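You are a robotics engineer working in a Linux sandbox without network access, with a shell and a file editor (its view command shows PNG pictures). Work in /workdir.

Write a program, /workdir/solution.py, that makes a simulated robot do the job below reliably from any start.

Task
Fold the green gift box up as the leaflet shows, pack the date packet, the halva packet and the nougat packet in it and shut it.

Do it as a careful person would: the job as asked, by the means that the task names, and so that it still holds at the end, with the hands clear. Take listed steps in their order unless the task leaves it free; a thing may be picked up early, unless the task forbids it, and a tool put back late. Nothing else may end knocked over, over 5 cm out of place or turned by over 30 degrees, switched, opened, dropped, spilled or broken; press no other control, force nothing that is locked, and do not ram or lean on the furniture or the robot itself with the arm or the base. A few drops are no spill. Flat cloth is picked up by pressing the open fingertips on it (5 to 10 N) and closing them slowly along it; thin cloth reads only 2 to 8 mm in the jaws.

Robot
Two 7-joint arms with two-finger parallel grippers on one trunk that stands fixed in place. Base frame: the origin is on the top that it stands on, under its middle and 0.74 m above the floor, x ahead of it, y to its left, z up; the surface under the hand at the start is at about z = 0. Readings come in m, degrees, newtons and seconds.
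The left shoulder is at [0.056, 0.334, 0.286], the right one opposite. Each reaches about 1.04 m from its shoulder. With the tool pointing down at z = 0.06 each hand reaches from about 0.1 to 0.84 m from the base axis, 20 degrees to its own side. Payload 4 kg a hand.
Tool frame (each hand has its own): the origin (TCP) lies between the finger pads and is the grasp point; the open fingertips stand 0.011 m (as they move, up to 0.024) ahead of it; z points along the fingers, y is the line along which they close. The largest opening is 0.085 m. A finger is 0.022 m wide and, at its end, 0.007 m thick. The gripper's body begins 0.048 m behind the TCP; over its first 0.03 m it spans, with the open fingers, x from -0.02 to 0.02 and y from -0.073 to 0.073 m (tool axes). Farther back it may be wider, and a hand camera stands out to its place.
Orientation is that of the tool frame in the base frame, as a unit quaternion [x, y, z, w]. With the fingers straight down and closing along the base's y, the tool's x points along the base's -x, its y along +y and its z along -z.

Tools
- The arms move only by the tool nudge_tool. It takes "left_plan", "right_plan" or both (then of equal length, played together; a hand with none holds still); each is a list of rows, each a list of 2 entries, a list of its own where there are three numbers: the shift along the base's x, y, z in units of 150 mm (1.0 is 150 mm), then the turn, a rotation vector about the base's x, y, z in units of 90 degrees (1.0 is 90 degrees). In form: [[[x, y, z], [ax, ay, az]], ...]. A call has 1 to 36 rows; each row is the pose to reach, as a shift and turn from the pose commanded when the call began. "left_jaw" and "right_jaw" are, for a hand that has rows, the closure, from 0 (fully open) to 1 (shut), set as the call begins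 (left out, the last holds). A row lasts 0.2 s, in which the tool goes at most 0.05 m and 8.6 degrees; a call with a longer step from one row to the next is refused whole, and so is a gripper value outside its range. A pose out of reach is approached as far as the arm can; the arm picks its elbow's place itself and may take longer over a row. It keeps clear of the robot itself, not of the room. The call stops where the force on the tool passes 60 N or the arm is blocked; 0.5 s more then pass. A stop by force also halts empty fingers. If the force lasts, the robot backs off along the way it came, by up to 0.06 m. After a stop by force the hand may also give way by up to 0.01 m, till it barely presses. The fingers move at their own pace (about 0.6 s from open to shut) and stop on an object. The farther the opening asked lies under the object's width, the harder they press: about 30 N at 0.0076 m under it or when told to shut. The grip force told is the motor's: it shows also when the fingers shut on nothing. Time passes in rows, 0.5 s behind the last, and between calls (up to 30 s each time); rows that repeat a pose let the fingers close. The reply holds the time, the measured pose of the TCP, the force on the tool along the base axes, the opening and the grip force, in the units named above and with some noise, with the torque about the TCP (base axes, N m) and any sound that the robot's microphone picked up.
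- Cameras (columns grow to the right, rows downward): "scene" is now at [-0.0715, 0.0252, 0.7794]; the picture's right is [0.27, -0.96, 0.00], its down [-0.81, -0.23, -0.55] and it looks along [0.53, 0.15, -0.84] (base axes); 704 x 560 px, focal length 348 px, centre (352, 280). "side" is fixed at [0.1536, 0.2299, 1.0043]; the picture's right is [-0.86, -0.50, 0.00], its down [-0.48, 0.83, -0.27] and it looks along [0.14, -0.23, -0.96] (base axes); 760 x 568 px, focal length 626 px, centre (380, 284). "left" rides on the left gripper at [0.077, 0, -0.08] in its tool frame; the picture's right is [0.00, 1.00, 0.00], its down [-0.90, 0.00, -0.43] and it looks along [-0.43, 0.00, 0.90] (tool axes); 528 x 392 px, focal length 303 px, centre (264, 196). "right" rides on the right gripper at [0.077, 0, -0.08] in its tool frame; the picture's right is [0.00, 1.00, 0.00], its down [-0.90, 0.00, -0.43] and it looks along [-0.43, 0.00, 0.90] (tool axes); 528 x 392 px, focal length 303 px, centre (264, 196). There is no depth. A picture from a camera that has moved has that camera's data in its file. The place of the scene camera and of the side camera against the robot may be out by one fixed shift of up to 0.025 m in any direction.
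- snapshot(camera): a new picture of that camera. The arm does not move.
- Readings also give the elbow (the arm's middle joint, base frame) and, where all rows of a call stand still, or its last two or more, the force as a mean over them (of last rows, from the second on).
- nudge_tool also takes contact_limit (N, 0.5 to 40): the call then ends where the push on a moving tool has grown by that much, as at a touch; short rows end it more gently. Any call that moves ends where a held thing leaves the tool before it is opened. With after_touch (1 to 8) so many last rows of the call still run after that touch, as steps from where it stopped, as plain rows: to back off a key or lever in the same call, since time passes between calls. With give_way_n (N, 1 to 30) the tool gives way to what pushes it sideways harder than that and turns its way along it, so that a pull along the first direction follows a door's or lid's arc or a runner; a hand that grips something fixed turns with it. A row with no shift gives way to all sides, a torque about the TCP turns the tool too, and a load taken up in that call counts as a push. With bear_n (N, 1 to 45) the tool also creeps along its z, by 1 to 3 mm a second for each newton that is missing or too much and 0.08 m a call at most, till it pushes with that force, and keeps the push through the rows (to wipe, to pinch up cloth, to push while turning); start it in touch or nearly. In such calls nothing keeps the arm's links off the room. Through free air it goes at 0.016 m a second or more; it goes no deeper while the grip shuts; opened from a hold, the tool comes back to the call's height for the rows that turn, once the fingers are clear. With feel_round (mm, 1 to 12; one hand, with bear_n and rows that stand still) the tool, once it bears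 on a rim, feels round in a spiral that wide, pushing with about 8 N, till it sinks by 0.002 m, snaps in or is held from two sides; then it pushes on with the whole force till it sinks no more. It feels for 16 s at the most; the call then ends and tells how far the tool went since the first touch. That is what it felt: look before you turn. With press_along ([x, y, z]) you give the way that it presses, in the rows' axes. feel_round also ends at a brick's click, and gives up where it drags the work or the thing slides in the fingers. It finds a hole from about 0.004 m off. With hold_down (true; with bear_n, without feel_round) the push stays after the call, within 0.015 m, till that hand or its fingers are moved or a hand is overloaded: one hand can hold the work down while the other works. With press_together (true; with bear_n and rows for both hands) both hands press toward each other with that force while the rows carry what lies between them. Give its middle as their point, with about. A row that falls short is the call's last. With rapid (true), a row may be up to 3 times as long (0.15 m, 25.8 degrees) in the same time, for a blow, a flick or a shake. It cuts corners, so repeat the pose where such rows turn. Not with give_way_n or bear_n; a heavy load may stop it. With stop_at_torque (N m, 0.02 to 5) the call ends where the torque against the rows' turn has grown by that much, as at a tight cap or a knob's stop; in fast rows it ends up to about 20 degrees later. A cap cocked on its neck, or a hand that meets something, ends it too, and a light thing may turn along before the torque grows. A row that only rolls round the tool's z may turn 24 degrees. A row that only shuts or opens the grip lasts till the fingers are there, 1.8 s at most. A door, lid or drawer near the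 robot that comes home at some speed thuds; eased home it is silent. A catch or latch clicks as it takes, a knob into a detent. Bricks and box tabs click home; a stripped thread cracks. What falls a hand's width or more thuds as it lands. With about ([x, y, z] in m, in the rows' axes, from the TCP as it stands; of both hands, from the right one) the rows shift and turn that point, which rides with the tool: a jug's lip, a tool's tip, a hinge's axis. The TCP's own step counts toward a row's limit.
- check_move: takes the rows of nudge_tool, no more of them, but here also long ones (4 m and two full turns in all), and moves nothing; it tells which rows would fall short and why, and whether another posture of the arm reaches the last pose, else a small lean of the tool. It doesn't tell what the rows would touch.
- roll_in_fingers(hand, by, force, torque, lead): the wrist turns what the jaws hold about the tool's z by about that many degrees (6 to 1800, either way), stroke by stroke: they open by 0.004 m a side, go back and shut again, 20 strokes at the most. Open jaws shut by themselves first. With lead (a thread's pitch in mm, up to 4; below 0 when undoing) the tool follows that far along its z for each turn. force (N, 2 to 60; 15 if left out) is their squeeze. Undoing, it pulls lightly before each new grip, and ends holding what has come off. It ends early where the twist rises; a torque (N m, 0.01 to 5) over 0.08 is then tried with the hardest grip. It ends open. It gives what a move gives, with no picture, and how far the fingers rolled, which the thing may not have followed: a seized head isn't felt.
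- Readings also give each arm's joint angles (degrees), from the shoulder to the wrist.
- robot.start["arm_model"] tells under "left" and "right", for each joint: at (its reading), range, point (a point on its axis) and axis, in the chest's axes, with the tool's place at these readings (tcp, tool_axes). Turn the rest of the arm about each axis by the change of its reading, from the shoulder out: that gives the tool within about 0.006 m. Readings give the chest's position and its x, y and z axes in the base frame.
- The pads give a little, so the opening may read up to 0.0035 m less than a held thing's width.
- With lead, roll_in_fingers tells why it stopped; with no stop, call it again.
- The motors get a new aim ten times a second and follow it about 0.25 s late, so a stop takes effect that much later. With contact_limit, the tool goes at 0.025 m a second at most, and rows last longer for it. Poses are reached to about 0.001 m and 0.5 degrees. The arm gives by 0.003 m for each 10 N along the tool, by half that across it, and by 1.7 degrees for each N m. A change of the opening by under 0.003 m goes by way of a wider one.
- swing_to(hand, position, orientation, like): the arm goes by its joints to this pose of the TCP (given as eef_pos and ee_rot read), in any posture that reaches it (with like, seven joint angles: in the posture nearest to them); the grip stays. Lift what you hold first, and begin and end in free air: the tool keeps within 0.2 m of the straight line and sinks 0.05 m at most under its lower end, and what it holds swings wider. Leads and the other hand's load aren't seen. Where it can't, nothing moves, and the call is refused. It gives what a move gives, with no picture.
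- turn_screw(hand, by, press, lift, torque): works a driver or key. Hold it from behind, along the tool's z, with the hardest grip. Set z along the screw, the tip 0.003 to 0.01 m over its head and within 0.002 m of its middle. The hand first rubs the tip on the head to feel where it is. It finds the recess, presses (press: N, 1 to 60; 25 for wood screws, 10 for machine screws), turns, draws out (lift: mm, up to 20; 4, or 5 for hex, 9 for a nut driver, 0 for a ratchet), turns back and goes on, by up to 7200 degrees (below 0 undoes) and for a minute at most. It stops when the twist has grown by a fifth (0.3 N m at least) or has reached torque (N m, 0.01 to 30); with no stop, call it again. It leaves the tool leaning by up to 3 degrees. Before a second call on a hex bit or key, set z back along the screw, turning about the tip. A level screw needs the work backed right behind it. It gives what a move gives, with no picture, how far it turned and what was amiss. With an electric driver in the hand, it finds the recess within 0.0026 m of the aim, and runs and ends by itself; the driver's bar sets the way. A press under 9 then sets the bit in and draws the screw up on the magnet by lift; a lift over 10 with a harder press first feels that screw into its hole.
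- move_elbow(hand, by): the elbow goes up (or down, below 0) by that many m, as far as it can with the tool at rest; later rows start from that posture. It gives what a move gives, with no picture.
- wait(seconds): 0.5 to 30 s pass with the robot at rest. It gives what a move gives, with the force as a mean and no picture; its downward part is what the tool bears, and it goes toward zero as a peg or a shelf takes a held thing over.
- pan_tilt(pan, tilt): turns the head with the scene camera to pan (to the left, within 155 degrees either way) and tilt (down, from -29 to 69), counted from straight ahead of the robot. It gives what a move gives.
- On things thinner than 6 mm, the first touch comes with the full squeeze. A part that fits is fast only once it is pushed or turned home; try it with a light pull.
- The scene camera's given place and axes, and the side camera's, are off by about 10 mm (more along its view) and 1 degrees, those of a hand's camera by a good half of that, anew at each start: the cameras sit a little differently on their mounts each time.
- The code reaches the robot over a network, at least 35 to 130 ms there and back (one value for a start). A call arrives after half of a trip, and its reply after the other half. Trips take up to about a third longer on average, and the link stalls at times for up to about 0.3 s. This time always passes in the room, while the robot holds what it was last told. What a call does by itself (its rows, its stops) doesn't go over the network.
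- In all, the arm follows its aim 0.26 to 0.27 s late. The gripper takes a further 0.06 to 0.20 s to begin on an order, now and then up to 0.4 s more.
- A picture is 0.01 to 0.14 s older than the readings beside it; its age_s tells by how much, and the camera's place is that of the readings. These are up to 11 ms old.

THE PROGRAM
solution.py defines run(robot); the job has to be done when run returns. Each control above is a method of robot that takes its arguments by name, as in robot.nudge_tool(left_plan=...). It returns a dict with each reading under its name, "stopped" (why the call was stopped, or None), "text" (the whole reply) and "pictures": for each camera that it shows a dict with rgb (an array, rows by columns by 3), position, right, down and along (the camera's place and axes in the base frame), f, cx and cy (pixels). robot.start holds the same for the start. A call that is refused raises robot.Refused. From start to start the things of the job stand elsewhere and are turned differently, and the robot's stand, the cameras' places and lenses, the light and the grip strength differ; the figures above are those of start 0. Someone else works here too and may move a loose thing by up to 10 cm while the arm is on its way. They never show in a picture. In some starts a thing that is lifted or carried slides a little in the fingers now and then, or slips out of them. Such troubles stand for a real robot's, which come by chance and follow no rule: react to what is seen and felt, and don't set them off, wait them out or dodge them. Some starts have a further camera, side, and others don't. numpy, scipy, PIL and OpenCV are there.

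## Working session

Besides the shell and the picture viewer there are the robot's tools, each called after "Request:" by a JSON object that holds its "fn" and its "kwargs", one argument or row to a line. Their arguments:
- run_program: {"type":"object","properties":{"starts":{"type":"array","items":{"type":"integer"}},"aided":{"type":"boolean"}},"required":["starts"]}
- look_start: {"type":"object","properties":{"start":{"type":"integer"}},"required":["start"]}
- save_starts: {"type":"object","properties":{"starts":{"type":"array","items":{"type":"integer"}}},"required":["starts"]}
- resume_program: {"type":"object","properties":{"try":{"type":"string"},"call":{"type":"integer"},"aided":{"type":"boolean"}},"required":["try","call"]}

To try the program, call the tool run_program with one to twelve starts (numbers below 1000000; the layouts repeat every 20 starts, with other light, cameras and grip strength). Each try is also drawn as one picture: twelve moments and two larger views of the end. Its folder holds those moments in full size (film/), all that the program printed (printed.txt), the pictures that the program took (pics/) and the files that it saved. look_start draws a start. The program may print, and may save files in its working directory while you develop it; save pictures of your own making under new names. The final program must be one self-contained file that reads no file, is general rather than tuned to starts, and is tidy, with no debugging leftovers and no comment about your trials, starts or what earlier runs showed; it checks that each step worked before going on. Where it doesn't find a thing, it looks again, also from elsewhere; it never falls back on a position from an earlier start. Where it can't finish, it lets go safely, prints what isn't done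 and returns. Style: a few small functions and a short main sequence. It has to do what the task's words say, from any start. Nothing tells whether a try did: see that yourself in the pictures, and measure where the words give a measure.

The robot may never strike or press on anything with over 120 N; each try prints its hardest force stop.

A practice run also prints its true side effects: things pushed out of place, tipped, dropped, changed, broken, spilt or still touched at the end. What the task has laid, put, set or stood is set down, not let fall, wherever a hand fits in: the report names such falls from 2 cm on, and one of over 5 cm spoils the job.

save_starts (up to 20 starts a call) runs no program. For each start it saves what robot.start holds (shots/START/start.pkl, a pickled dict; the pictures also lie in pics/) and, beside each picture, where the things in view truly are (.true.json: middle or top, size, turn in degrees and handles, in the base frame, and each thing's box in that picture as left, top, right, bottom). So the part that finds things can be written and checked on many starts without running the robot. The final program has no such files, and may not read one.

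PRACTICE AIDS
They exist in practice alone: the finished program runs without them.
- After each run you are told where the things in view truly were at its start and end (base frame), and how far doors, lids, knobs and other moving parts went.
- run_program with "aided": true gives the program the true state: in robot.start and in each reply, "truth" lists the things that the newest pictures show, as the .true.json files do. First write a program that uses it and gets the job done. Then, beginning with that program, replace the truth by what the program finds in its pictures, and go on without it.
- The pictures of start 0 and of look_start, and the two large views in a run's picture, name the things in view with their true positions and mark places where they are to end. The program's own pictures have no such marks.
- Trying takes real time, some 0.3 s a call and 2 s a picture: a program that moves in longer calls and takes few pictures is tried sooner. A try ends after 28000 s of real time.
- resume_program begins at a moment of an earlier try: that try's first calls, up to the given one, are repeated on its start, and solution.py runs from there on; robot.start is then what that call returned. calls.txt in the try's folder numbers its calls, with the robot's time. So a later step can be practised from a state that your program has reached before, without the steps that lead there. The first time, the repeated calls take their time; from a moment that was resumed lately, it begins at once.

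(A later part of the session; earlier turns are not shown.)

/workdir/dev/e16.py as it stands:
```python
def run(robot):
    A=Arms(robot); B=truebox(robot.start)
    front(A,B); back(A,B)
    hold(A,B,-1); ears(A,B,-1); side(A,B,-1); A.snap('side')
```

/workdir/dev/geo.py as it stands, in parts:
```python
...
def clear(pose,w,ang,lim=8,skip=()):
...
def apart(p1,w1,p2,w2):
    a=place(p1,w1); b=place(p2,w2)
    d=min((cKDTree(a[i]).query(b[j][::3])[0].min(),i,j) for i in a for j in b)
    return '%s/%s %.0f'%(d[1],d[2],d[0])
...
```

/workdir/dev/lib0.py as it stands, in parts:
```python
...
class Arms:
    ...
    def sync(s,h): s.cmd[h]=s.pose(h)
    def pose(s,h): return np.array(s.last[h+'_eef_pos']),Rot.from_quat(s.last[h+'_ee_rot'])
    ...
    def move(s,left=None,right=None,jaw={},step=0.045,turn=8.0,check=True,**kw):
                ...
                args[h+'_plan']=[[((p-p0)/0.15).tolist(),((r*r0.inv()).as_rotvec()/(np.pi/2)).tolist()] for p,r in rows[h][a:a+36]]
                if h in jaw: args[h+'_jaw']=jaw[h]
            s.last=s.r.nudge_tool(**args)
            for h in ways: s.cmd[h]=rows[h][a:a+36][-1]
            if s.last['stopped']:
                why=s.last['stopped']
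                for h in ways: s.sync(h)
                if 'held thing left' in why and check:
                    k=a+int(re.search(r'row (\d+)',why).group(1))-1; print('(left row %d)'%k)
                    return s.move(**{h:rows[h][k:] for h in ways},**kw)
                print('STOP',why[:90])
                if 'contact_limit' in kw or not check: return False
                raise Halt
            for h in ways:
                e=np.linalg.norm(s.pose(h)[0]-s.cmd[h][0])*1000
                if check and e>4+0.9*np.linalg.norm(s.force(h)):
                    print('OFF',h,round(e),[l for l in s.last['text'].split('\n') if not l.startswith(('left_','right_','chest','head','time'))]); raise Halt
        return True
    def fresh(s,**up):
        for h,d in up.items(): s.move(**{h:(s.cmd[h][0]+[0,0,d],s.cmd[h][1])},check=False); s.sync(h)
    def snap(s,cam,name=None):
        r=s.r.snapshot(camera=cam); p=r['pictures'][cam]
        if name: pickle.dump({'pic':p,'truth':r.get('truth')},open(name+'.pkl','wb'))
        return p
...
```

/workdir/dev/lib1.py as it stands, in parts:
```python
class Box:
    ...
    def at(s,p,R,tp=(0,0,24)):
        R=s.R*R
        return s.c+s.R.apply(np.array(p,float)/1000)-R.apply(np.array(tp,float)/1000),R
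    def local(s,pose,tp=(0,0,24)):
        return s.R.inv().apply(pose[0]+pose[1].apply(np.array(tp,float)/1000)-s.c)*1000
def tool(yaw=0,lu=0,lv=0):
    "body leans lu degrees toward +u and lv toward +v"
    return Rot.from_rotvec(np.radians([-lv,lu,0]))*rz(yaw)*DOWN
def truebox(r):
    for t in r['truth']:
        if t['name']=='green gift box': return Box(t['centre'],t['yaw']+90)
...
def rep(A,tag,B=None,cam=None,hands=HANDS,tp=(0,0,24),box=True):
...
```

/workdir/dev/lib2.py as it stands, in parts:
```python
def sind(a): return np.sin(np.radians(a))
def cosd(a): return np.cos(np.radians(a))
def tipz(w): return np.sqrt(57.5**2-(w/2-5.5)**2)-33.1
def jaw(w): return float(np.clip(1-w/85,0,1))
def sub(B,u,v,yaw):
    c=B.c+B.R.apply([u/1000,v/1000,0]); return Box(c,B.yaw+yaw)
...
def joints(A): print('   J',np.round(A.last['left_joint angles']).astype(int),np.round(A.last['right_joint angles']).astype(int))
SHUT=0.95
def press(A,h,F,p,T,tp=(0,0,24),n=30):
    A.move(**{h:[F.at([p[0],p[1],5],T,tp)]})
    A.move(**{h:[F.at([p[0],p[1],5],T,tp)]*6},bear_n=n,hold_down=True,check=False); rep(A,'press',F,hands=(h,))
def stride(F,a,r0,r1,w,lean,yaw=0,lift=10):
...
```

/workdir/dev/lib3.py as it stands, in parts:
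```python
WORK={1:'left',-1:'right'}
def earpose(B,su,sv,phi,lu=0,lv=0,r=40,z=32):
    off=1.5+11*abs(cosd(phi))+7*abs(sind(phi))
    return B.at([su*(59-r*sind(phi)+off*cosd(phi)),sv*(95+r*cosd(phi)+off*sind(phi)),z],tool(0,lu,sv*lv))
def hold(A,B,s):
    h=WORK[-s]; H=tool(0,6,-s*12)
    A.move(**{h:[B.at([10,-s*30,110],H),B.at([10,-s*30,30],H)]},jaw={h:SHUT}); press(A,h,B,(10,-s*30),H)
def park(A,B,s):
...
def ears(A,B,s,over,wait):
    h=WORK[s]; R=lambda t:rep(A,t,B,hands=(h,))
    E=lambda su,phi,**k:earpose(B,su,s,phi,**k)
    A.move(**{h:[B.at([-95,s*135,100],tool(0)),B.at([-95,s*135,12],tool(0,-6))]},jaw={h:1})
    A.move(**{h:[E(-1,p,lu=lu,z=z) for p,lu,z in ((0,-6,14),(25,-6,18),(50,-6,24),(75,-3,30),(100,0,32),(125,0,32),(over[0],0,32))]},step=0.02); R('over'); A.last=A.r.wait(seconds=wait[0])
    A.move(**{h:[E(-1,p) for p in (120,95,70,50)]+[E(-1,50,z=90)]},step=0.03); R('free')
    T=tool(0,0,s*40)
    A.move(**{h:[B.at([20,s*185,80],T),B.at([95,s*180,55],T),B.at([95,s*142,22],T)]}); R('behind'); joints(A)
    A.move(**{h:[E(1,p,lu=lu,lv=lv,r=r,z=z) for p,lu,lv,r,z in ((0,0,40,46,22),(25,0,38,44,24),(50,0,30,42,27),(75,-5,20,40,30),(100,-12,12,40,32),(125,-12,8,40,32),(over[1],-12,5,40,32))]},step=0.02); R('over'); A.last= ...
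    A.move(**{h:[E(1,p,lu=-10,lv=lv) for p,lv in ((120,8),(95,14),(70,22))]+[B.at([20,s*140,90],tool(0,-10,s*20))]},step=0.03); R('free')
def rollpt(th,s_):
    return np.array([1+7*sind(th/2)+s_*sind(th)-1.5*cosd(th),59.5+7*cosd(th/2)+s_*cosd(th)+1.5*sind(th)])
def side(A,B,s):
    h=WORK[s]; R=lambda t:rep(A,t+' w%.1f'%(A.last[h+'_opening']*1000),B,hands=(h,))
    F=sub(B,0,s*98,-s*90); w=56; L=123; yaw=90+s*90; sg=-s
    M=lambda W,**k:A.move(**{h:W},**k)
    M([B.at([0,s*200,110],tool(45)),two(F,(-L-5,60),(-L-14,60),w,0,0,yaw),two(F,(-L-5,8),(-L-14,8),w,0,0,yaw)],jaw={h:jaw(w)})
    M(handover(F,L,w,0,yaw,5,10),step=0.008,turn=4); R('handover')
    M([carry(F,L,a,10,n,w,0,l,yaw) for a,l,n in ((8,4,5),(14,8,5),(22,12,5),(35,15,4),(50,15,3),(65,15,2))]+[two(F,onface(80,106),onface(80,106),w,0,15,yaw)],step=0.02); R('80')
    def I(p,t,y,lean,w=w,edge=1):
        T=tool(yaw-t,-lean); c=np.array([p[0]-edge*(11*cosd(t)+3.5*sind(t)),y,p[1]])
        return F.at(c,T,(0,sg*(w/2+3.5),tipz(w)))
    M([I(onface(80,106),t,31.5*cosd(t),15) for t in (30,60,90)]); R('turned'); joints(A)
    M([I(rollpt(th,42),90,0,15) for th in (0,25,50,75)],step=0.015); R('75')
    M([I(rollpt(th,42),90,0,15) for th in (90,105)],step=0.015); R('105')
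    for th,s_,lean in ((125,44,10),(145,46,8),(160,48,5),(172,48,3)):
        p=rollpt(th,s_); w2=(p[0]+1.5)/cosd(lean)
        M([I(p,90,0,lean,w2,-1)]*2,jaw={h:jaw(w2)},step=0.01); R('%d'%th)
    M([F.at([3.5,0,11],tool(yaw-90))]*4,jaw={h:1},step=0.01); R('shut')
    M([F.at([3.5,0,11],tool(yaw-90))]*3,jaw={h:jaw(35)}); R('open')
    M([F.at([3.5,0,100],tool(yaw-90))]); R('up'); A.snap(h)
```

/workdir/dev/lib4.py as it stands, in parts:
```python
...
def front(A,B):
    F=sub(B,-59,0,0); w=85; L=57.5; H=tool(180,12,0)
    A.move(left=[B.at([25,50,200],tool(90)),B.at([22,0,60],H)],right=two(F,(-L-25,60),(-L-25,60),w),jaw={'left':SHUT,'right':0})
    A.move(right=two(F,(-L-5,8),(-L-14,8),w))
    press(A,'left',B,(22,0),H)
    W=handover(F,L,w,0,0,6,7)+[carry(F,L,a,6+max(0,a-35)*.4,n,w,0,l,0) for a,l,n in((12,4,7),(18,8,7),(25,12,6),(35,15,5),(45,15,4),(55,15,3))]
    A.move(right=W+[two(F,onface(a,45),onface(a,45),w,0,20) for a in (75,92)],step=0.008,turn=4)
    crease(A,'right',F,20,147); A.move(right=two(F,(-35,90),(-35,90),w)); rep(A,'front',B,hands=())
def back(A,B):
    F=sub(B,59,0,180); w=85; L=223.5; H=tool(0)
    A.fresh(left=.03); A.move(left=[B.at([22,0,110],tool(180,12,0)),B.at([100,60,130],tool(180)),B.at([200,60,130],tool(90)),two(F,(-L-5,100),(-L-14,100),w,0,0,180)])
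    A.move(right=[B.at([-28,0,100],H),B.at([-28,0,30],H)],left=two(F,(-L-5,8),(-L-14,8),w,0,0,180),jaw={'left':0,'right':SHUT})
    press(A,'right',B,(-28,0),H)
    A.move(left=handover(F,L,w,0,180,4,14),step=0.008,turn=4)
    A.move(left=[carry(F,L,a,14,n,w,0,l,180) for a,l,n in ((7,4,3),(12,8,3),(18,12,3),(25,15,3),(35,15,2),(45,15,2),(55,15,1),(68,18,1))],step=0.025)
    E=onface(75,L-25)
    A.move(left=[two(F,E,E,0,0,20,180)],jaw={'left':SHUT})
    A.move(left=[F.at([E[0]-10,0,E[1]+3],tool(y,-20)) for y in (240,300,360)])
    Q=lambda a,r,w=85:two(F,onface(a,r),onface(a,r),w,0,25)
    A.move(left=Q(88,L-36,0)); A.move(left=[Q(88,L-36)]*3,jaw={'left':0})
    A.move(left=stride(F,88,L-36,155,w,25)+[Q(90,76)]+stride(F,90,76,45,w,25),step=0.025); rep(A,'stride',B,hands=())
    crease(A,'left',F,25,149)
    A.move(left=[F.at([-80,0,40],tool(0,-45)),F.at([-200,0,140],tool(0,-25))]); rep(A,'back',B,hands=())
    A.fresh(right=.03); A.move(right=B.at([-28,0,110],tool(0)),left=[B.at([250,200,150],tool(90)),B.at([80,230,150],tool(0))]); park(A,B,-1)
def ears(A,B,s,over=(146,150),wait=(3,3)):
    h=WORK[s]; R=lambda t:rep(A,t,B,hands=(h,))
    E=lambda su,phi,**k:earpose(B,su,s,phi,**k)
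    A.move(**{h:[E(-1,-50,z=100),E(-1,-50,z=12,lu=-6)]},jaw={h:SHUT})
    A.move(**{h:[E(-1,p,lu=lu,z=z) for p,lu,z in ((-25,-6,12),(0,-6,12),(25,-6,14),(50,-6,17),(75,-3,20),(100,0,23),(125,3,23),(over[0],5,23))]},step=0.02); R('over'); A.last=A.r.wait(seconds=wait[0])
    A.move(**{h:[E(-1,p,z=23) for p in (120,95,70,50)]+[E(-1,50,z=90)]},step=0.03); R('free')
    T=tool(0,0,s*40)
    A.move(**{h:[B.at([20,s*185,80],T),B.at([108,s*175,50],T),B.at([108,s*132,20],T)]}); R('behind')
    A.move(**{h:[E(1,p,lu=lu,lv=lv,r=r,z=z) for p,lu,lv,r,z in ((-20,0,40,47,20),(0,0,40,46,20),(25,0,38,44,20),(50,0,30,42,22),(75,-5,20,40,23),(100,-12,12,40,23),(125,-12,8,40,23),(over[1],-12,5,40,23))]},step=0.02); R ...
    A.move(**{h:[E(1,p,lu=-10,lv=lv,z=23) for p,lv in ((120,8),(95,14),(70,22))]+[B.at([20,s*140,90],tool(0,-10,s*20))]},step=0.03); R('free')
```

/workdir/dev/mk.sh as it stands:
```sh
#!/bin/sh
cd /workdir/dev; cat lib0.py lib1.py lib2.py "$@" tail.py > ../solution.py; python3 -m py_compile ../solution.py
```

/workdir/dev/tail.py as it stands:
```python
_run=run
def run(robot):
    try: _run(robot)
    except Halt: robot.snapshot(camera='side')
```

```bash
cd /workdir/runs/025_start0; head -12 printed.txt
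```

```text
9 press |  | box [0 0 2] 0 t0 l(24.1,-0.5,4.4) F(-0.6,2.5,24.9)
18 over 148 c158 | fw=146 lfe=-25 rfe=-25 | box [59  0  2] 0 t0 r(31.3,1.1,10.6) F(-8.5,-4.3,15.0)
28 held | fw=152 lfe=-47 rfe=-47 | box [59  0  2] 0 t0 r(33.4,0.8,7.5) F(-5.4,-1.5,9.3)
32 front | fw=90 lfe=-24 rfe=-24 | box [0 0 2] 0 t0
STOP stopped in row 1 (left hand): the held thing left the tool; the commanded pose is now the 
44 press |  | box [0 1 2] 0 t0 r(-27.4,-0.6,2.4) F(-2.0,-5.4,23.2)
(left row 2)
66 stride | bw=87 l=4 | box [0 2 2] 0 t0
70 over 150 c175 | bw=147 l=-66 lbe=-27 rbe=-27 | box [59 -2  2] -180 t0 l(31.0,0.9,7.1) F(-11.4,-1.4,34.1)
81 held | bw=152 l=-73 lbe=-49 rbe=-49 | box [60 -3  2] -180 t0 l(33.3,0.8,3.8) F(-10.0,-2.2,30.0)
(left row 3)
85 back | bw=84 l=-37 lbe=-25 rbe=-25 | box [-1  3  2] 0 t0
```

```bash
cd /workdir/dev; tail -9 ../runs/025_start0/calls.txt; cat > e17.py <<'E'
def snd(A): return [l for l in A.last['text'].split('\n') if not l.startswith(('left','right','chest','head','time','stops'))]
def run(robot):
    A=Arms(robot); B=truebox(robot.start); s=-1; h='right'
    F=sub(B,0,s*98,-s*90); T=tool(-90)
    R=lambda t:(rep(A,t+' w%.1f'%(A.last[h+'_opening']*1000),B,hands=(h,)),print(snd(A)))
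    M=lambda W,**k:A.move(**{h:W},**k)
    A.cmd[h]=F.at([3.5,0,13],T)
    M([F.at([3.5,0,15],T)]*4,jaw={h:1},step=0.01); R('shut')
    for z in (11,7,3,-1): M([F.at([3.5,0,z],T)]*3); R('down %d'%z)
    M([F.at([3.5,0,8],T)]*3,jaw={h:jaw(25)}); R('open')
    M([F.at([3.5,0,100],T)]); R('up'); A.snap(h)
E
./mk.sh e17.py
```

```text
51 140.7 s nudge_tool
52 142.0 s nudge_tool
53 143.0 s nudge_tool
54 144.0 s nudge_tool
55 145.5 s nudge_tool
56 147.9 s nudge_tool
57 149.0 s nudge_tool
58 149.1 s snapshot
59 149.2 s snapshot
```

```bash
cd /workdir/dev; sed -i 's/A.cmd\[h\]=F.at(\[3.5,0,13\],T)/A.cmd[h]=F.at([3.5,0,11],T)/; s/M(\[F.at(\[3.5,0,15\],T)\]\*4,jaw={h:1},step=0.01); R/R/; s/(11,7,3,-1)/(8,5,2,-1)/' e17.py; ./mk.sh e17.py
```

```text
(no output)
```

Request:
{"fn": "resume_program", "kwargs": {
  "try": "025_start0",
  "call": 55,
  "aided": true
}}

```text
start 0: the program ran to its end; ended at 152 s after 7 calls; force stops 0; side effects: gift box is still touched; picture: runs/026_start0/film.png
truly, at the start (base frame, m): green gift box middle [0.296, 0.107, 0.002], turned -93.0 degrees; date packet middle [0.484, 0.315, 0.011], turned 0.0 degrees; green gift box inside top [0.3, 0.107, 0.003], turned -93.0 degrees; halva packet middle [0.55, -0.092, 0.01], turned -25.0 degrees; nougat packet middle [0.166, -0.127, 0.01], turned -169.0 degrees; brass thumb nut middle [0.495, -0.205, 0.007], turned 0.0 degrees; green gift box right lid wing middle [0.466, -0.01, 0.002], turned to 0.0 degrees (shut 90.0, open 0.0); tea glass middle [0.42, -0.28, 0.038], turned 0.0 degrees; green gift box right back ear middle [0.376, -0.018, 0.002], turned to 0.0 degrees (shut 90.0, open 0.0); wooden handle bar middle [0.335, -0.2, 0.007], turned 0.0 degrees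; tea glass middle [0.5, -0.285, 0.038], turned 0.0 degrees; green gift box right inner wall middle [0.286, -0.084, 0.002], turned to 0.0 degrees (shut 90.0, open 0.0); green gift box right wall top middle [0.287, -0.053, 0.002], turned to 0.0 degrees (shut 90.0, open 0.0); green gift box left lid wing middle [0.477, 0.206, 0.002], turned to 0.0 degrees (shut 90.0, open 0.0); green gift box right outer wall middle [0.289, -0.02, 0.002], turned to -0.0 degrees (shut 90.0, open 0.0); green gift box left back ear middle [0.388, 0.223, 0.002], turned to 0.0 degrees (shut 90.0, open 0.0)
truly, at the end (base frame, m): green gift box middle [0.296, 0.106, 0.002], turned -93.0 degrees; date packet middle [0.484, 0.315, 0.011], turned 0.0 degrees; green gift box inside top [0.3, 0.106, 0.003], turned -93.0 degrees; halva packet middle [0.55, -0.092, 0.01], turned -25.0 degrees; nougat packet middle [0.166, -0.127, 0.01], turned -169.0 degrees; green gift box back wall middle [0.359, 0.103, 0.03], turned to 82.2 degrees (shut 90.0, open 0.0); green gift box right inner wall middle [0.29, -0.003, 0.066], turned to 68.9 degrees (shut 90.0, open 0.0); green gift box front wall middle [0.234, 0.109, 0.03], turned to 83.5 degrees (shut 90.0, open 0.0); green gift box right wall top middle [0.289, -0.028, 0.051], turned to 34.3 degrees (shut 90.0, open 0.0); green gift box left outer wall middle [0.302, 0.233, 0.002], turned to 0.1 degrees (shut 90.0, open 0.0); green gift box left back ear middle [0.371, 0.222, 0.028], turned to -14.6 degrees (shut 90.0, open 0.0); green gift box right back ear middle [0.328, 0.006, 0.032], turned to 83.0 degrees (shut 90.0, open 0.0); green gift box right front ear middle [0.255, 0.009, 0.032], turned to 81.9 degrees (shut 90.0, open 0.0); green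 gift box right outer wall middle [0.29, -0.01, 0.024], turned to 51.6 degrees (shut 90.0, open 0.0); green gift box right lid wing middle [0.396, -0.008, 0.103], turned to 0.0 degrees (shut 90.0, open 0.0); green gift box left front ear middle [0.23, 0.229, 0.028], turned to -22.0 degrees (shut 90.0, open 0.0)
truly, parts that move: green gift box right lid wing turns from 90 (shut) to 0 (open) degrees: 0 at the start, 0 to 0 on the way, 0 at the end; green gift box right back ear turns from 90 (shut) to 0 (open) degrees: 0 at the start, -31.5 to 145.8 on the way, 83 at the end; green gift box right inner wall turns from 90 (shut) to 0 (open) degrees: 0 at the start, 0 to 119.8 on the way, 68.9 at the end; green gift box right wall top turns from 90 (shut) to 0 (open) degrees: 0 at the start, 0 to 69.3 on the way, 34.3 at the end; green gift box left lid wing turns from 90 (shut) to 0 (open) degrees: 0 at the start, 0 to 0 on the way, 0 at the end; green gift box right outer wall turns from 90 (shut) to 0 (open) degrees: -0 at the start, -0 to 90.9 on the way, 51.6 at the end; green gift box left back ear turns from 90 (shut) to 0 (open) degrees: 0 at the start, -31.5 to 0 on the way, -14.6 at the end; green gift box front wall turns from 90 (shut) to 0 (open) degrees: 0 at the start, 0 to 150.9 on the way, 83.5 at the end
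144 shut w9.2 | bw=82 fw=84 l=-34 lbe=-15 lfe=-22 rbe=90 rfe=90 riw=120 row=90 rwt=60 | box [0 0 2] 0 t0 r(1.6,-94.6,14.4) F(0.2,-1.1,4.0)
[]
146 down 8 w9.2 |  | box [0 0 2] 0 t0 r(1.6,-94.6,14.4) F(0.0,-3.7,10.6)
[]
147 down 5 w9.2 |  | box [0 0 2] 0 t0 r(1.6,-94.6,14.3) F(-1.0,-5.1,17.3)
[]
148 down 2 w9.2 |  | box [0 0 2] 0 t0 r(1.6,-94.6,14.2) F(-1.8,-6.8,24.6)
[]
149 down -1 w9.2 | riw=118 rwt=62 | box [0 0 2] 0 t0 r(1.7,-94.6,14.1) F(-4.1,-9.3,31.7)
[]
150 open w25.1 | riw=112 rwt=56 | box [0 0 2] 0 t0 r(1.6,-93.4,11.0) F(0.2,1.4,-0.3)
[]
152 up w25.1 | rbe=83 rfe=82 riw=69 row=52 rwt=34 | box [0 0 2] 0 t0 r(1.1,-92.4,103.9) F(0.4,-1.2,-0.5)
[]
```

```bash
cd /workdir/dev; cat > ear_plan.py <<'E'
exec(open('lib0.py').read()+open('lib1.py').read()+open('lib2.py').read())
from geo import clear,apart,draw
B=Box((0,0),0)
def ear(B,su,sv,phi,lam,out=0,r=42,z=10):
    off=1.5+11*abs(cosd(phi))+9*abs(sind(phi))
    return B.at([su*(59-r*sind(phi)+off*cosd(phi)),sv*(95+r*cosd(phi)+off*sind(phi)),z],tool(0,lam*su*cosd(phi),sv*max(out,lam*sind(phi))))
st=dict(fw=90,bw=88,l=-38)
H=B.at([10,-30,3],tool(0,6,-12))
for name,su,path in(('lfe',-1,[(-55,14,0,10),(-25,14,0,10),(0,14,0,10),(25,14,0,11),(50,18,0,13),(75,24,0,13),(100,24,0,11),(125,22,0,10),(148,20,0,10)]),
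   ('lbe',1,[(-50,0,42,20),(-25,0,42,20),(0,0,42,18),(25,0,40,16),(50,0,35,14),(75,24,28,13),(100,24,0,11),(125,22,0,10),(148,20,0,10)])):
  print(name)
  for phi,lam,out,z in path:
    p=ear(B,su,1,phi,lam,out,z=z,r=47 if su>0 and phi<30 else 42); print('  ',phi,clear(p,4,{**st,name:max(phi,-35),**({'lfe':85} if su>0 else {'lbe':-35})},7),'|',apart(p,4,H,4))
E
python3 ear_plan.py
```

```text
lfe
   -55 link+/lfe 6 | link-/cam 51
   -25 tip+/lfe 0 link+/lfe 4 tip-/lfe 5 link-/lfe 5 | link-/cam 69
   0 tip+/lfe 0 tip-/lfe 0 link-/lfe 1 link+/lfe 5 | link-/cam 77
   25 tip-/lfe 0 link-/lfe 0 tip+/lfe 5 tip+/low 5 tip-/low 7 | link-/cam 89
   50 tip-/lfe 1 tip+/low 5 | link-/link+ 92
   75 tip-/lfe 1 tip+/low 5 | link-/link+ 87
   100 tip-/lfe 1 tip+/low 3 link-/lfe 6 tip+/floor 7 | link-/link+ 67
   125 tip-/lfe 1 tip+/floor 2 tip-/floor 5 link-/lfe 5 tip+/low 6 | link-/link+ 39
   148 tip-/lfe 1 tip+/floor 2 tip-/floor 4 tip+/lfe 6 | link-/link+ 11
lbe
   -50 link-/llw -1 link+/lbe 1 tip+/lbe 3 base/llw 5 link-/lbe 5 | cam/link+ 118
   -25 tip-/lbe -1 tip+/lbe -1 link-/lbe -0 link+/lbe 3 link-/llw 5 | link-/link+ 134
   0 tip-/lbe -1 tip+/lbe -1 link-/lbe 1 | link-/link+ 141
   25 tip-/lbe 0 tip+/lbe 4 tip+/low 7 | link-/link+ 140
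   50 tip-/lbe 1 tip+/low 6 | link-/link+ 122
   75 tip-/lbe 1 tip+/low 4 | link-/link+ 94
   100 tip-/lbe 1 tip+/low 3 link-/lbe 6 link-/lfe 6 tip-/lfe 7 tip+/floor 7 | link-/link+ 67
   125 link+/lfe -1 tip-/lbe 1 tip+/floor 2 tip+/lfe 4 link-/lfe 4 tip-/floor 5 tip+/low 6 link-/lbe 6 | link-/link+ 41
   148 link+/lfe -1 cam/fw 0 tip-/lbe 1 cam/lfe 2 tip+/floor 2 tip-/floor 4 tip+/lbe 7 | link-/link+ 12
```

```bash
cd /workdir/dev; python3 - <<'E'
s=open('lib4.py').read()
s=s.replace("F,20,147)","F,20,149)").replace("F,25,149)","F,25,152)")
a=s.index('def ears(')
s=s[:a]+'''def ears(A,B,s,over=(156,160),wait=(3,3)):
    h=WORK[s]; R=lambda t:rep(A,t,B,hands=(h,))
    E=lambda su,phi,**k:earpose(B,su,s,phi,**k)
    A.move(**{h:[E(-1,-60,z=100),E(-1,-60,z=12,lu=-6)]},jaw={h:SHUT})
    A.move(**{h:[E(-1,p,lu=lu,z=z) for p,lu,z in ((-25,-8,12),(0,-8,12),(25,-8,15),(50,-6,22),(75,-3,30),(95,0,35),(115,4,30),(135,6,24),(over[0],8,18))]},step=0.02); R('over'); A.last=A.r.wait(seconds=wait[0])
    A.move(**{h:[E(-1,p,z=z,lu=lu,lv=lv) for p,z,lu,lv in ((135,16,8,3),(115,14,4,10),(95,13,0,15),(65,13,0,10))]+[E(-1,55,z=90)]},step=0.03); R('free')
    T=tool(0,0,s*42)
    A.move(**{h:[B.at([20,s*185,80],T),B.at([112,s*175,50],T),B.at([112,s*130,20],T)]})
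    A.move(**{h:[E(1,p,lu=lu,lv=lv,r=r,z=z) for p,lu,lv,r,z in ((-25,0,42,47,20),(0,0,42,46,18),(25,0,38,44,18),(50,0,30,42,23),(75,-3,18,40,30),(95,-5,8,40,35),(115,-8,3,40,30),(135,-8,0,40,24),(over[1],-8,0,40,18))]},step=0.02); R('over'); A.last=A.r.wait(seconds=wait[1])
    A.move(**{h:[E(1,p,lu=-6,lv=lv,z=z) for p,z,lv in ((135,16,0),(115,14,6),(95,13,15),(70,13,22))]+[B.at([20,s*140,90],tool(0,-10,s*20))]},step=0.03); R('free')
'''
open('lib4.py','w').write(s)
s=open('lib3.py').read()
a=s.index("    for th,s_,lean in")
s=s[:a]+'''    for th,s_,lean in ((125,44,10),(145,46,6),(160,49,2)):
        p=rollpt(th,s_); w2=(p[0]+1.5)/cosd(lean)
        M([I(p,90,0,lean,w2,-1)]*2,jaw={h:jaw(w2)},step=0.01); R('%d'%th)
    for x,z,w2 in ((15,12,19),(10,10,15),(6,7,12),(5,4,11)):
        M([I((x,z),90,0,-6,w2,-1)]*3,jaw={h:jaw(w2)},step=0.01); R('x%d'%x); print(snd(A))
    M([F.at([5,0,12],tool(yaw-90))]*3,jaw={h:jaw(25)}); R('open')
    M([F.at([5,0,100],tool(yaw-90))]); R('up'); A.snap(h)
def snd(A): return [l for l in A.last['text'].split('\\n') if not l.startswith(('left','right','chest','head','time','stops'))]
'''
s=s.replace("; joints(A)","")
open('lib3.py','w').write(s)
s=open('lib0.py').read()
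s=s.replace("print('STOP',why[:90])","if check: print('STOP',why[:90])").replace("; print('(left row %d)'%k)","")
open('lib0.py','w').write(s)
s=open('lib2.py').read()
s=s.replace("; rep(A,'press',F,hands=(h,))","")
open('lib2.py','w').write(s)
E
./mk.sh lib3.py lib4.py e16.py
```

```text
(no output)
```

Request:
{"fn": "run_program", "kwargs": {
  "starts": [0],
  "aided": true
}}

```text
start 0: the program ran to its end; ended at 152 s after 61 calls; force stops 0; side effects: gift box is still touched; picture: runs/027_start0/film.png
truly, at the start (base frame, m): green gift box middle [0.296, 0.107, 0.002], turned -93.0 degrees; date packet middle [0.484, 0.315, 0.011], turned 0.0 degrees; green gift box inside top [0.3, 0.107, 0.003], turned -93.0 degrees; halva packet middle [0.55, -0.092, 0.01], turned -25.0 degrees; nougat packet middle [0.166, -0.127, 0.01], turned -169.0 degrees; brass thumb nut middle [0.495, -0.205, 0.007], turned 0.0 degrees; green gift box right lid wing middle [0.466, -0.01, 0.002], turned to 0.0 degrees (shut 90.0, open 0.0); tea glass middle [0.42, -0.28, 0.038], turned 0.0 degrees; green gift box right back ear middle [0.376, -0.018, 0.002], turned to 0.0 degrees (shut 90.0, open 0.0); wooden handle bar middle [0.335, -0.2, 0.007], turned 0.0 degrees; tea glass middle [0.5, -0.285, 0.038], turned 0.0 degrees; green gift box right inner wall middle [0.286, -0.084, 0.002], turned to 0.0 degrees (shut 90.0, open 0.0); green gift box right wall top middle [0.287, -0.053, 0.002], turned to 0.0 degrees (shut 90.0, open 0.0); green gift box left lid wing middle [0.477, 0.206, 0.002], turned to 0.0 degrees (shut 90.0, open 0.0); green gift box right outer wall middle [0.289, -0.02, 0.002], turned to -0.0 degrees (shut 90.0, open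 0.0); green gift box left back ear middle [0.388, 0.223, 0.002], turned to 0.0 degrees (shut 90.0, open 0.0)
truly, at the end (base frame, m): green gift box middle [0.296, 0.106, 0.002], turned -93.0 degrees; date packet middle [0.484, 0.315, 0.011], turned 0.0 degrees; green gift box inside top [0.3, 0.106, 0.003], turned -93.0 degrees; halva packet middle [0.55, -0.092, 0.01], turned -25.0 degrees; nougat packet middle [0.166, -0.127, 0.01], turned -169.0 degrees; green gift box back wall middle [0.358, 0.103, 0.031], turned to 84.0 degrees (shut 90.0, open 0.0); green gift box right wall top middle [0.291, 0.011, 0.06], turned to 77.2 degrees (shut 90.0, open 0.0); green gift box front wall middle [0.236, 0.109, 0.03], turned to 87.8 degrees (shut 90.0, open 0.0); green gift box right inner wall middle [0.291, 0.015, 0.033], turned to 101.9 degrees (shut 90.0, open 0.0); green gift box right outer wall middle [0.291, 0.008, 0.031], turned to 89.6 degrees (shut 90.0, open 0.0); green gift box left outer wall middle [0.302, 0.234, 0.002], turned to 0.1 degrees (shut 90.0, open 0.0); green gift box right front ear middle [0.257, 0.013, 0.03], turned to 89.5 degrees (shut 90.0, open 0.0); green gift box left back ear middle [0.376, 0.22, 0.028], turned to -29.2 degrees (shut 90.0, open 0.0); green gift box right lid wing middle [0.396, -0.007, 0.102], turned to -0.0 degrees (shut 90.0, open 0.0); green gift box left front ear middle [0.227, 0.227, 0.029], turned to -33.1 degrees (shut 90.0, open 0.0); green gift box lid middle [0.401, 0.101, 0.101], turned to -37.8 degrees (shut 90.0, open 0.0)
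truly, parts that move: green gift box right lid wing turns from 90 (shut) to 0 (open) degrees: 0 at the start, 0 to 0 on the way, -0 at the end; green gift box right back ear turns from 90 (shut) to 0 (open) degrees: 0 at the start, -54.8 to 150.9 on the way, 89.5 at the end; green gift box right inner wall turns from 90 (shut) to 0 (open) degrees: 0 at the start, 0 to 102.9 on the way, 101.9 at the end; green gift box right wall top turns from 90 (shut) to 0 (open) degrees: 0 at the start, 0 to 85.7 on the way, 77.2 at the end; green gift box left lid wing turns from 90 (shut) to 0 (open) degrees: 0 at the start, 0 to 0 on the way, -0 at the end; green gift box right outer wall turns from 90 (shut) to 0 (open) degrees: -0 at the start, -0 to 90.5 on the way, 89.6 at the end; green gift box left back ear turns from 90 (shut) to 0 (open) degrees: 0 at the start, -54.8 to 0 on the way, -29.2 at the end; green gift box front wall turns from 90 (shut) to 0 (open) degrees: 0 at the start, 0 to 155.7 on the way, 87.8 at the end
18 over 149 c161 | fw=148 lfe=-28 rfe=-28 | box [59  0  2] 0 t0 r(31.7,0.6,9.3) F(-9.3,-4.5,17.1)
28 held | fw=156 lfe=-61 rfe=-61 | box [60  0  2] 0 t0 r(34.6,0.7,4.6) F(-5.0,-1.4,8.3)
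32 front | fw=92 lfe=-33 rfe=-33 | box [1 0 2] 0 t0
66 stride | bw=88 l=3 | box [0 2 2] 0 t0
70 over 155 c181 | bw=151 l=-72 lbe=-41 rbe=-41 | box [59 -2  2] -180 t0 l(31.3,0.8,3.3) F(-10.6,-3.1,37.6)
80 held | bw=154 l=-75 lbe=-55 rbe=-55 | box [59 -2  2] -180 t0 l(32.5,0.4,1.7) F(-9.9,-2.9,34.3)
85 back | bw=86 l=-38 lbe=-29 rbe=-29 | box [0 2 2] 0 t0
104 over | fw=90 rfe=156 | box [0 1 2] 0 t0 r(-29.3,-63.6,17.9) F(0.2,-0.3,0.0)
110 free | fw=88 rfe=88 | box [0 1 2] 0 t0 r(-33.8,-129.9,90.4) F(0.2,0.5,-0.8)
116 over | bw=82 rbe=150 | box [0 1 2] 0 t0 r(28.5,-65.4,21.6) F(-6.5,-10.7,7.8)
122 free | rbe=86 | box [0 1 2] 0 t0 r(20.2,-140.1,90.3) F(-0.5,0.3,0.1)
130 handover w56.7 | riw=4 rwt=4 | box [0 0 2] 0 t0 r(0.3,-231.9,-4.4) F(0.5,-7.5,3.1)
132 80 w56.5 | riw=7 row=74 rwt=8 | box [0 0 2] 0 t0 r(-0.1,-127.3,98.3) F(-0.8,-1.2,1.1)
136 turned w56.5 | riw=4 row=78 rwt=5 | box [0 0 2] 0 t0 r(0.9,-151.2,93.0) F(0.0,-0.8,0.5)
138 75 w56.5 | rbe=90 rfe=90 riw=14 row=90 rwt=55 | box [0 0 2] 0 t0 r(1.1,-85.6,65.9) F(-0.0,-1.0,1.5)
139 105 w56.8 | riw=39 rwt=65 | box [0 0 2] 0 t0 r(1.2,-83.2,42.8) F(0.7,0.3,3.9)
140 125 w47.1 | riw=51 rwt=70 | box [0 0 2] 0 t0 r(-0.2,-76.3,32.5) F(0.7,-0.6,1.4)
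141 145 w37.1 | riw=63 rwt=78 | box [0 0 2] 0 t0 r(-0.3,-80.8,22.0) F(-1.1,0.1,1.6)
142 160 w28.0 | bw=84 riw=71 rwt=86 | box [0 0 2] 0 t0 r(0.3,-85.9,15.4) F(0.1,-0.6,2.9)
144 x15 w22.2 | riw=91 rwt=77 | box [0 0 2] 0 t0 r(0.4,-91.6,15.9) F(0.1,0.1,3.7)
[]
146 x10 w18.3 | rfe=92 riw=102 rwt=70 | box [0 0 2] 0 t0 r(0.4,-93.7,15.6) F(-1.0,0.1,8.6)
[]
148 x6 w13.1 | rfe=90 rwt=77 | box [0 0 2] 0 t0 r(-0.1,-97.2,9.7) F(-0.7,-0.3,2.9)
[]
150 x5 w12.3 |  | box [0 0 2] 0 t0 r(0.2,-97.1,8.0) F(-1.1,0.3,5.2)
[]
151 open w24.8 |  | box [ 0 -1  2] 0 t0 r(0.7,-92.7,12.7) F(0.2,-0.1,-0.0)
152 up w25.2 |  | box [ 0 -1  2] 0 t0 r(0.7,-92.4,100.4) F(-0.2,-0.8,-0.4)
```

```bash
cd /workdir/dev; tail -4 ../runs/027_start0/calls.txt; sed -i 's/\[10,-s\*30/[5,-s*45/g; s/(10,-s\*30)/(5,-s*45)/; s/H=tool(0,6,-s\*12)/H=tool(0,6,-s*15)/' lib3.py; sed -i 's/bear_n=n,hold_down=True/bear_n=n,hold_down=True,press_along=[0,0,-1]/' lib2.py; cat > e18.py <<'E'
def seat(A,B,s):
    h=WORK[s]; T=tool(0)
    A.move(**{h:[B.at([0,s*87,90],T),B.at([0,s*87,66],T)]},jaw={h:SHUT})
    for z in (60,57,54,50):
        A.move(**{h:[B.at([0,s*87,z],T)]*3},step=0.005); rep(A,'seat',B,hands=(h,)); print(snd(A))
    A.move(**{h:B.at([0,s*87,100],T)}); rep(A,'seated',B,hands=(h,))
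def drag(A,h,B,C,w=75,n=6):
    T=tool(0); tp=(0,0,tipz(w))
    A.move(**{h:[B.at([0,0,90],T,tp),B.at([0,0,5],T,tp)]},jaw={h:jaw(w)})
    A.move(**{h:[B.at([0,0,5],T,tp)]*5},bear_n=n,check=False); A.sync(h); z=B.local(A.pose(h),tp)[2]; rep(A,'bear',B,hands=(h,),tp=tp)
    A.move(**{h:C.at([0,0,z],T,tp)},step=0.012,turn=3,bear_n=n,check=False); rep(A,'dragged',C,hands=(h,),tp=tp)
    A.fresh(**{h:.03}); A.move(**{h:C.at([0,0,100],T,tp)})
def run(robot):
    A=Arms(robot); B=truebox(robot.start); A.fresh(left=.03); A.move(left=[B.at([10,40,110],tool(0,6,12)),B.at([80,230,150],tool(0))])
    seat(A,B,-1)
    C=Box(B.c+[0.04,-0.08,0],-18); drag(A,'right',B,C); A.snap('side'); B=truebox(A.last if 0 else robot.snapshot(camera='side')); rep(A,'now',C,hands=())
    hold(A,B,1); ears(A,B,1); side(A,B,1); seat(A,B,1); A.snap('side')
E
./mk.sh lib3.py lib4.py e18.py
```

```text
58 150.8 s nudge_tool
59 151.8 s nudge_tool
60 151.9 s snapshot
61 152.1 s snapshot
```

Request:
{"fn": "resume_program", "kwargs": {
  "try": "027_start0",
  "call": 59,
  "aided": true
}}

```text
start 0: the program ran to its end; ended at 170 s after 17 calls; force stops 0; side effects: none; picture: runs/028_start0/film.png
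truly, at the start (base frame, m): green gift box middle [0.296, 0.107, 0.002], turned -93.0 degrees; date packet middle [0.484, 0.315, 0.011], turned 0.0 degrees; green gift box inside top [0.3, 0.107, 0.003], turned -93.0 degrees; halva packet middle [0.55, -0.092, 0.01], turned -25.0 degrees; nougat packet middle [0.166, -0.127, 0.01], turned -169.0 degrees; brass thumb nut middle [0.495, -0.205, 0.007], turned 0.0 degrees; green gift box right lid wing middle [0.466, -0.01, 0.002], turned to 0.0 degrees (shut 90.0, open 0.0); tea glass middle [0.42, -0.28, 0.038], turned 0.0 degrees; green gift box right back ear middle [0.376, -0.018, 0.002], turned to 0.0 degrees (shut 90.0, open 0.0); wooden handle bar middle [0.335, -0.2, 0.007], turned 0.0 degrees; tea glass middle [0.5, -0.285, 0.038], turned 0.0 degrees; green gift box right inner wall middle [0.286, -0.084, 0.002], turned to 0.0 degrees (shut 90.0, open 0.0); green gift box right wall top middle [0.287, -0.053, 0.002], turned to 0.0 degrees (shut 90.0, open 0.0); green gift box left lid wing middle [0.477, 0.206, 0.002], turned to 0.0 degrees (shut 90.0, open 0.0); green gift box right outer wall middle [0.289, -0.02, 0.002], turned to -0.0 degrees (shut 90.0, open 0.0); green gift box left back ear middle [0.388, 0.223, 0.002], turned to 0.0 degrees (shut 90.0, open 0.0)
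truly, at the end (base frame, m): green gift box middle [0.327, 0.045, 0.002], turned -98.0 degrees; date packet middle [0.484, 0.315, 0.011], turned 0.0 degrees; green gift box inside top [0.331, 0.044, 0.003], turned -98.0 degrees; halva packet middle [0.55, -0.092, 0.01], turned -25.0 degrees; nougat packet middle [0.166, -0.127, 0.01], turned -169.0 degrees; green gift box right inner wall middle [0.314, -0.045, 0.031], turned to 91.4 degrees (shut 90.0, open 0.0); green gift box right wall top middle [0.314, -0.049, 0.06], turned to 87.9 degrees (shut 90.0, open 0.0); green gift box right outer wall middle [0.313, -0.053, 0.031], turned to 89.5 degrees (shut 90.0, open 0.0); green gift box right front ear middle [0.28, -0.044, 0.03], turned to 89.5 degrees (shut 90.0, open 0.0); green gift box back wall middle [0.388, 0.036, 0.031], turned to 84.4 degrees (shut 90.0, open 0.0); green gift box front wall middle [0.267, 0.053, 0.03], turned to 87.2 degrees (shut 90.0, open 0.0); green gift box lid middle [0.432, 0.03, 0.099], turned to -40.0 degrees (shut 90.0, open 0.0); green gift box right lid wing middle [0.417, -0.077, 0.1], turned to -0.0 degrees (shut 90.0, open 0.0); green gift box left back ear middle [0.417, 0.151, 0.028], turned to -29.9 degrees (shut 90.0, open 0.0); green gift box left outer wall middle [0.344, 0.171, 0.002], turned to 0.0 degrees (shut 90.0, open 0.0); green gift box left front ear middle [0.269, 0.171, 0.029], turned to -32.5 degrees (shut 90.0, open 0.0)
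truly, parts that move: green gift box right lid wing turns from 90 (shut) to 0 (open) degrees: 0 at the start, 0 to 0 on the way, -0 at the end; green gift box right back ear turns from 90 (shut) to 0 (open) degrees: 0 at the start, -55.8 to 150.4 on the way, 89.5 at the end; green gift box right inner wall turns from 90 (shut) to 0 (open) degrees: 0 at the start, 0 to 109.8 on the way, 91.4 at the end; green gift box right wall top turns from 90 (shut) to 0 (open) degrees: 0 at the start, 0 to 89.3 on the way, 87.9 at the end; green gift box left lid wing turns from 90 (shut) to 0 (open) degrees: 0 at the start, 0 to 0 on the way, -0 at the end; green gift box right outer wall turns from 90 (shut) to 0 (open) degrees: -0 at the start, -0 to 90.6 on the way, 89.5 at the end; green gift box left back ear turns from 90 (shut) to 0 (open) degrees: 0 at the start, -55.8 to 0 on the way, -29.9 at the end; green gift box front wall turns from 90 (shut) to 0 (open) degrees: 0 at the start, 0 to 155.4 on the way, 87.2 at the end
155 seat | bw=84 fw=87 l=-37 lbe=-30 rbe=90 rfe=90 riw=98 row=90 rwt=81 | box [-1  0  2] 0 t0 r(0.4,-86.5,61.8) F(-0.1,-0.4,4.1)
['heard: click, click']
157 seat |  | box [-1  0  2] 0 t0 r(0.3,-85.4,61.3) F(0.7,-0.5,9.5)
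[]
158 seat | riw=96 rwt=83 | box [-1  0  2] 0 t0 r(0.3,-85.2,60.3) F(-0.8,-1.0,14.0)
[]
159 seat | riw=91 rwt=89 | box [-1  0  2] 0 t0 r(0.2,-85.0,59.2) F(-2.8,-2.9,20.4)
[]
160 seated |  | box [-1  0  2] 0 t0 r(-0.0,-86.4,99.2) F(0.2,0.7,0.6)
163 bear | lfe=-32 | box [-1  0  2] 0 t0 r(-1.0,-1.2,2.5) F(-0.4,-1.2,4.8)
165 dragged | l=-40 | box [-15  18   2] 10 t0 r(-0.9,0.9,2.7) F(-1.7,0.6,7.7)
167 now |  | box [-14  15   2] 10 t0
OFF right 5 ["right joints allow a turn about the tool's z of: [360.0, -110.0]"]
```

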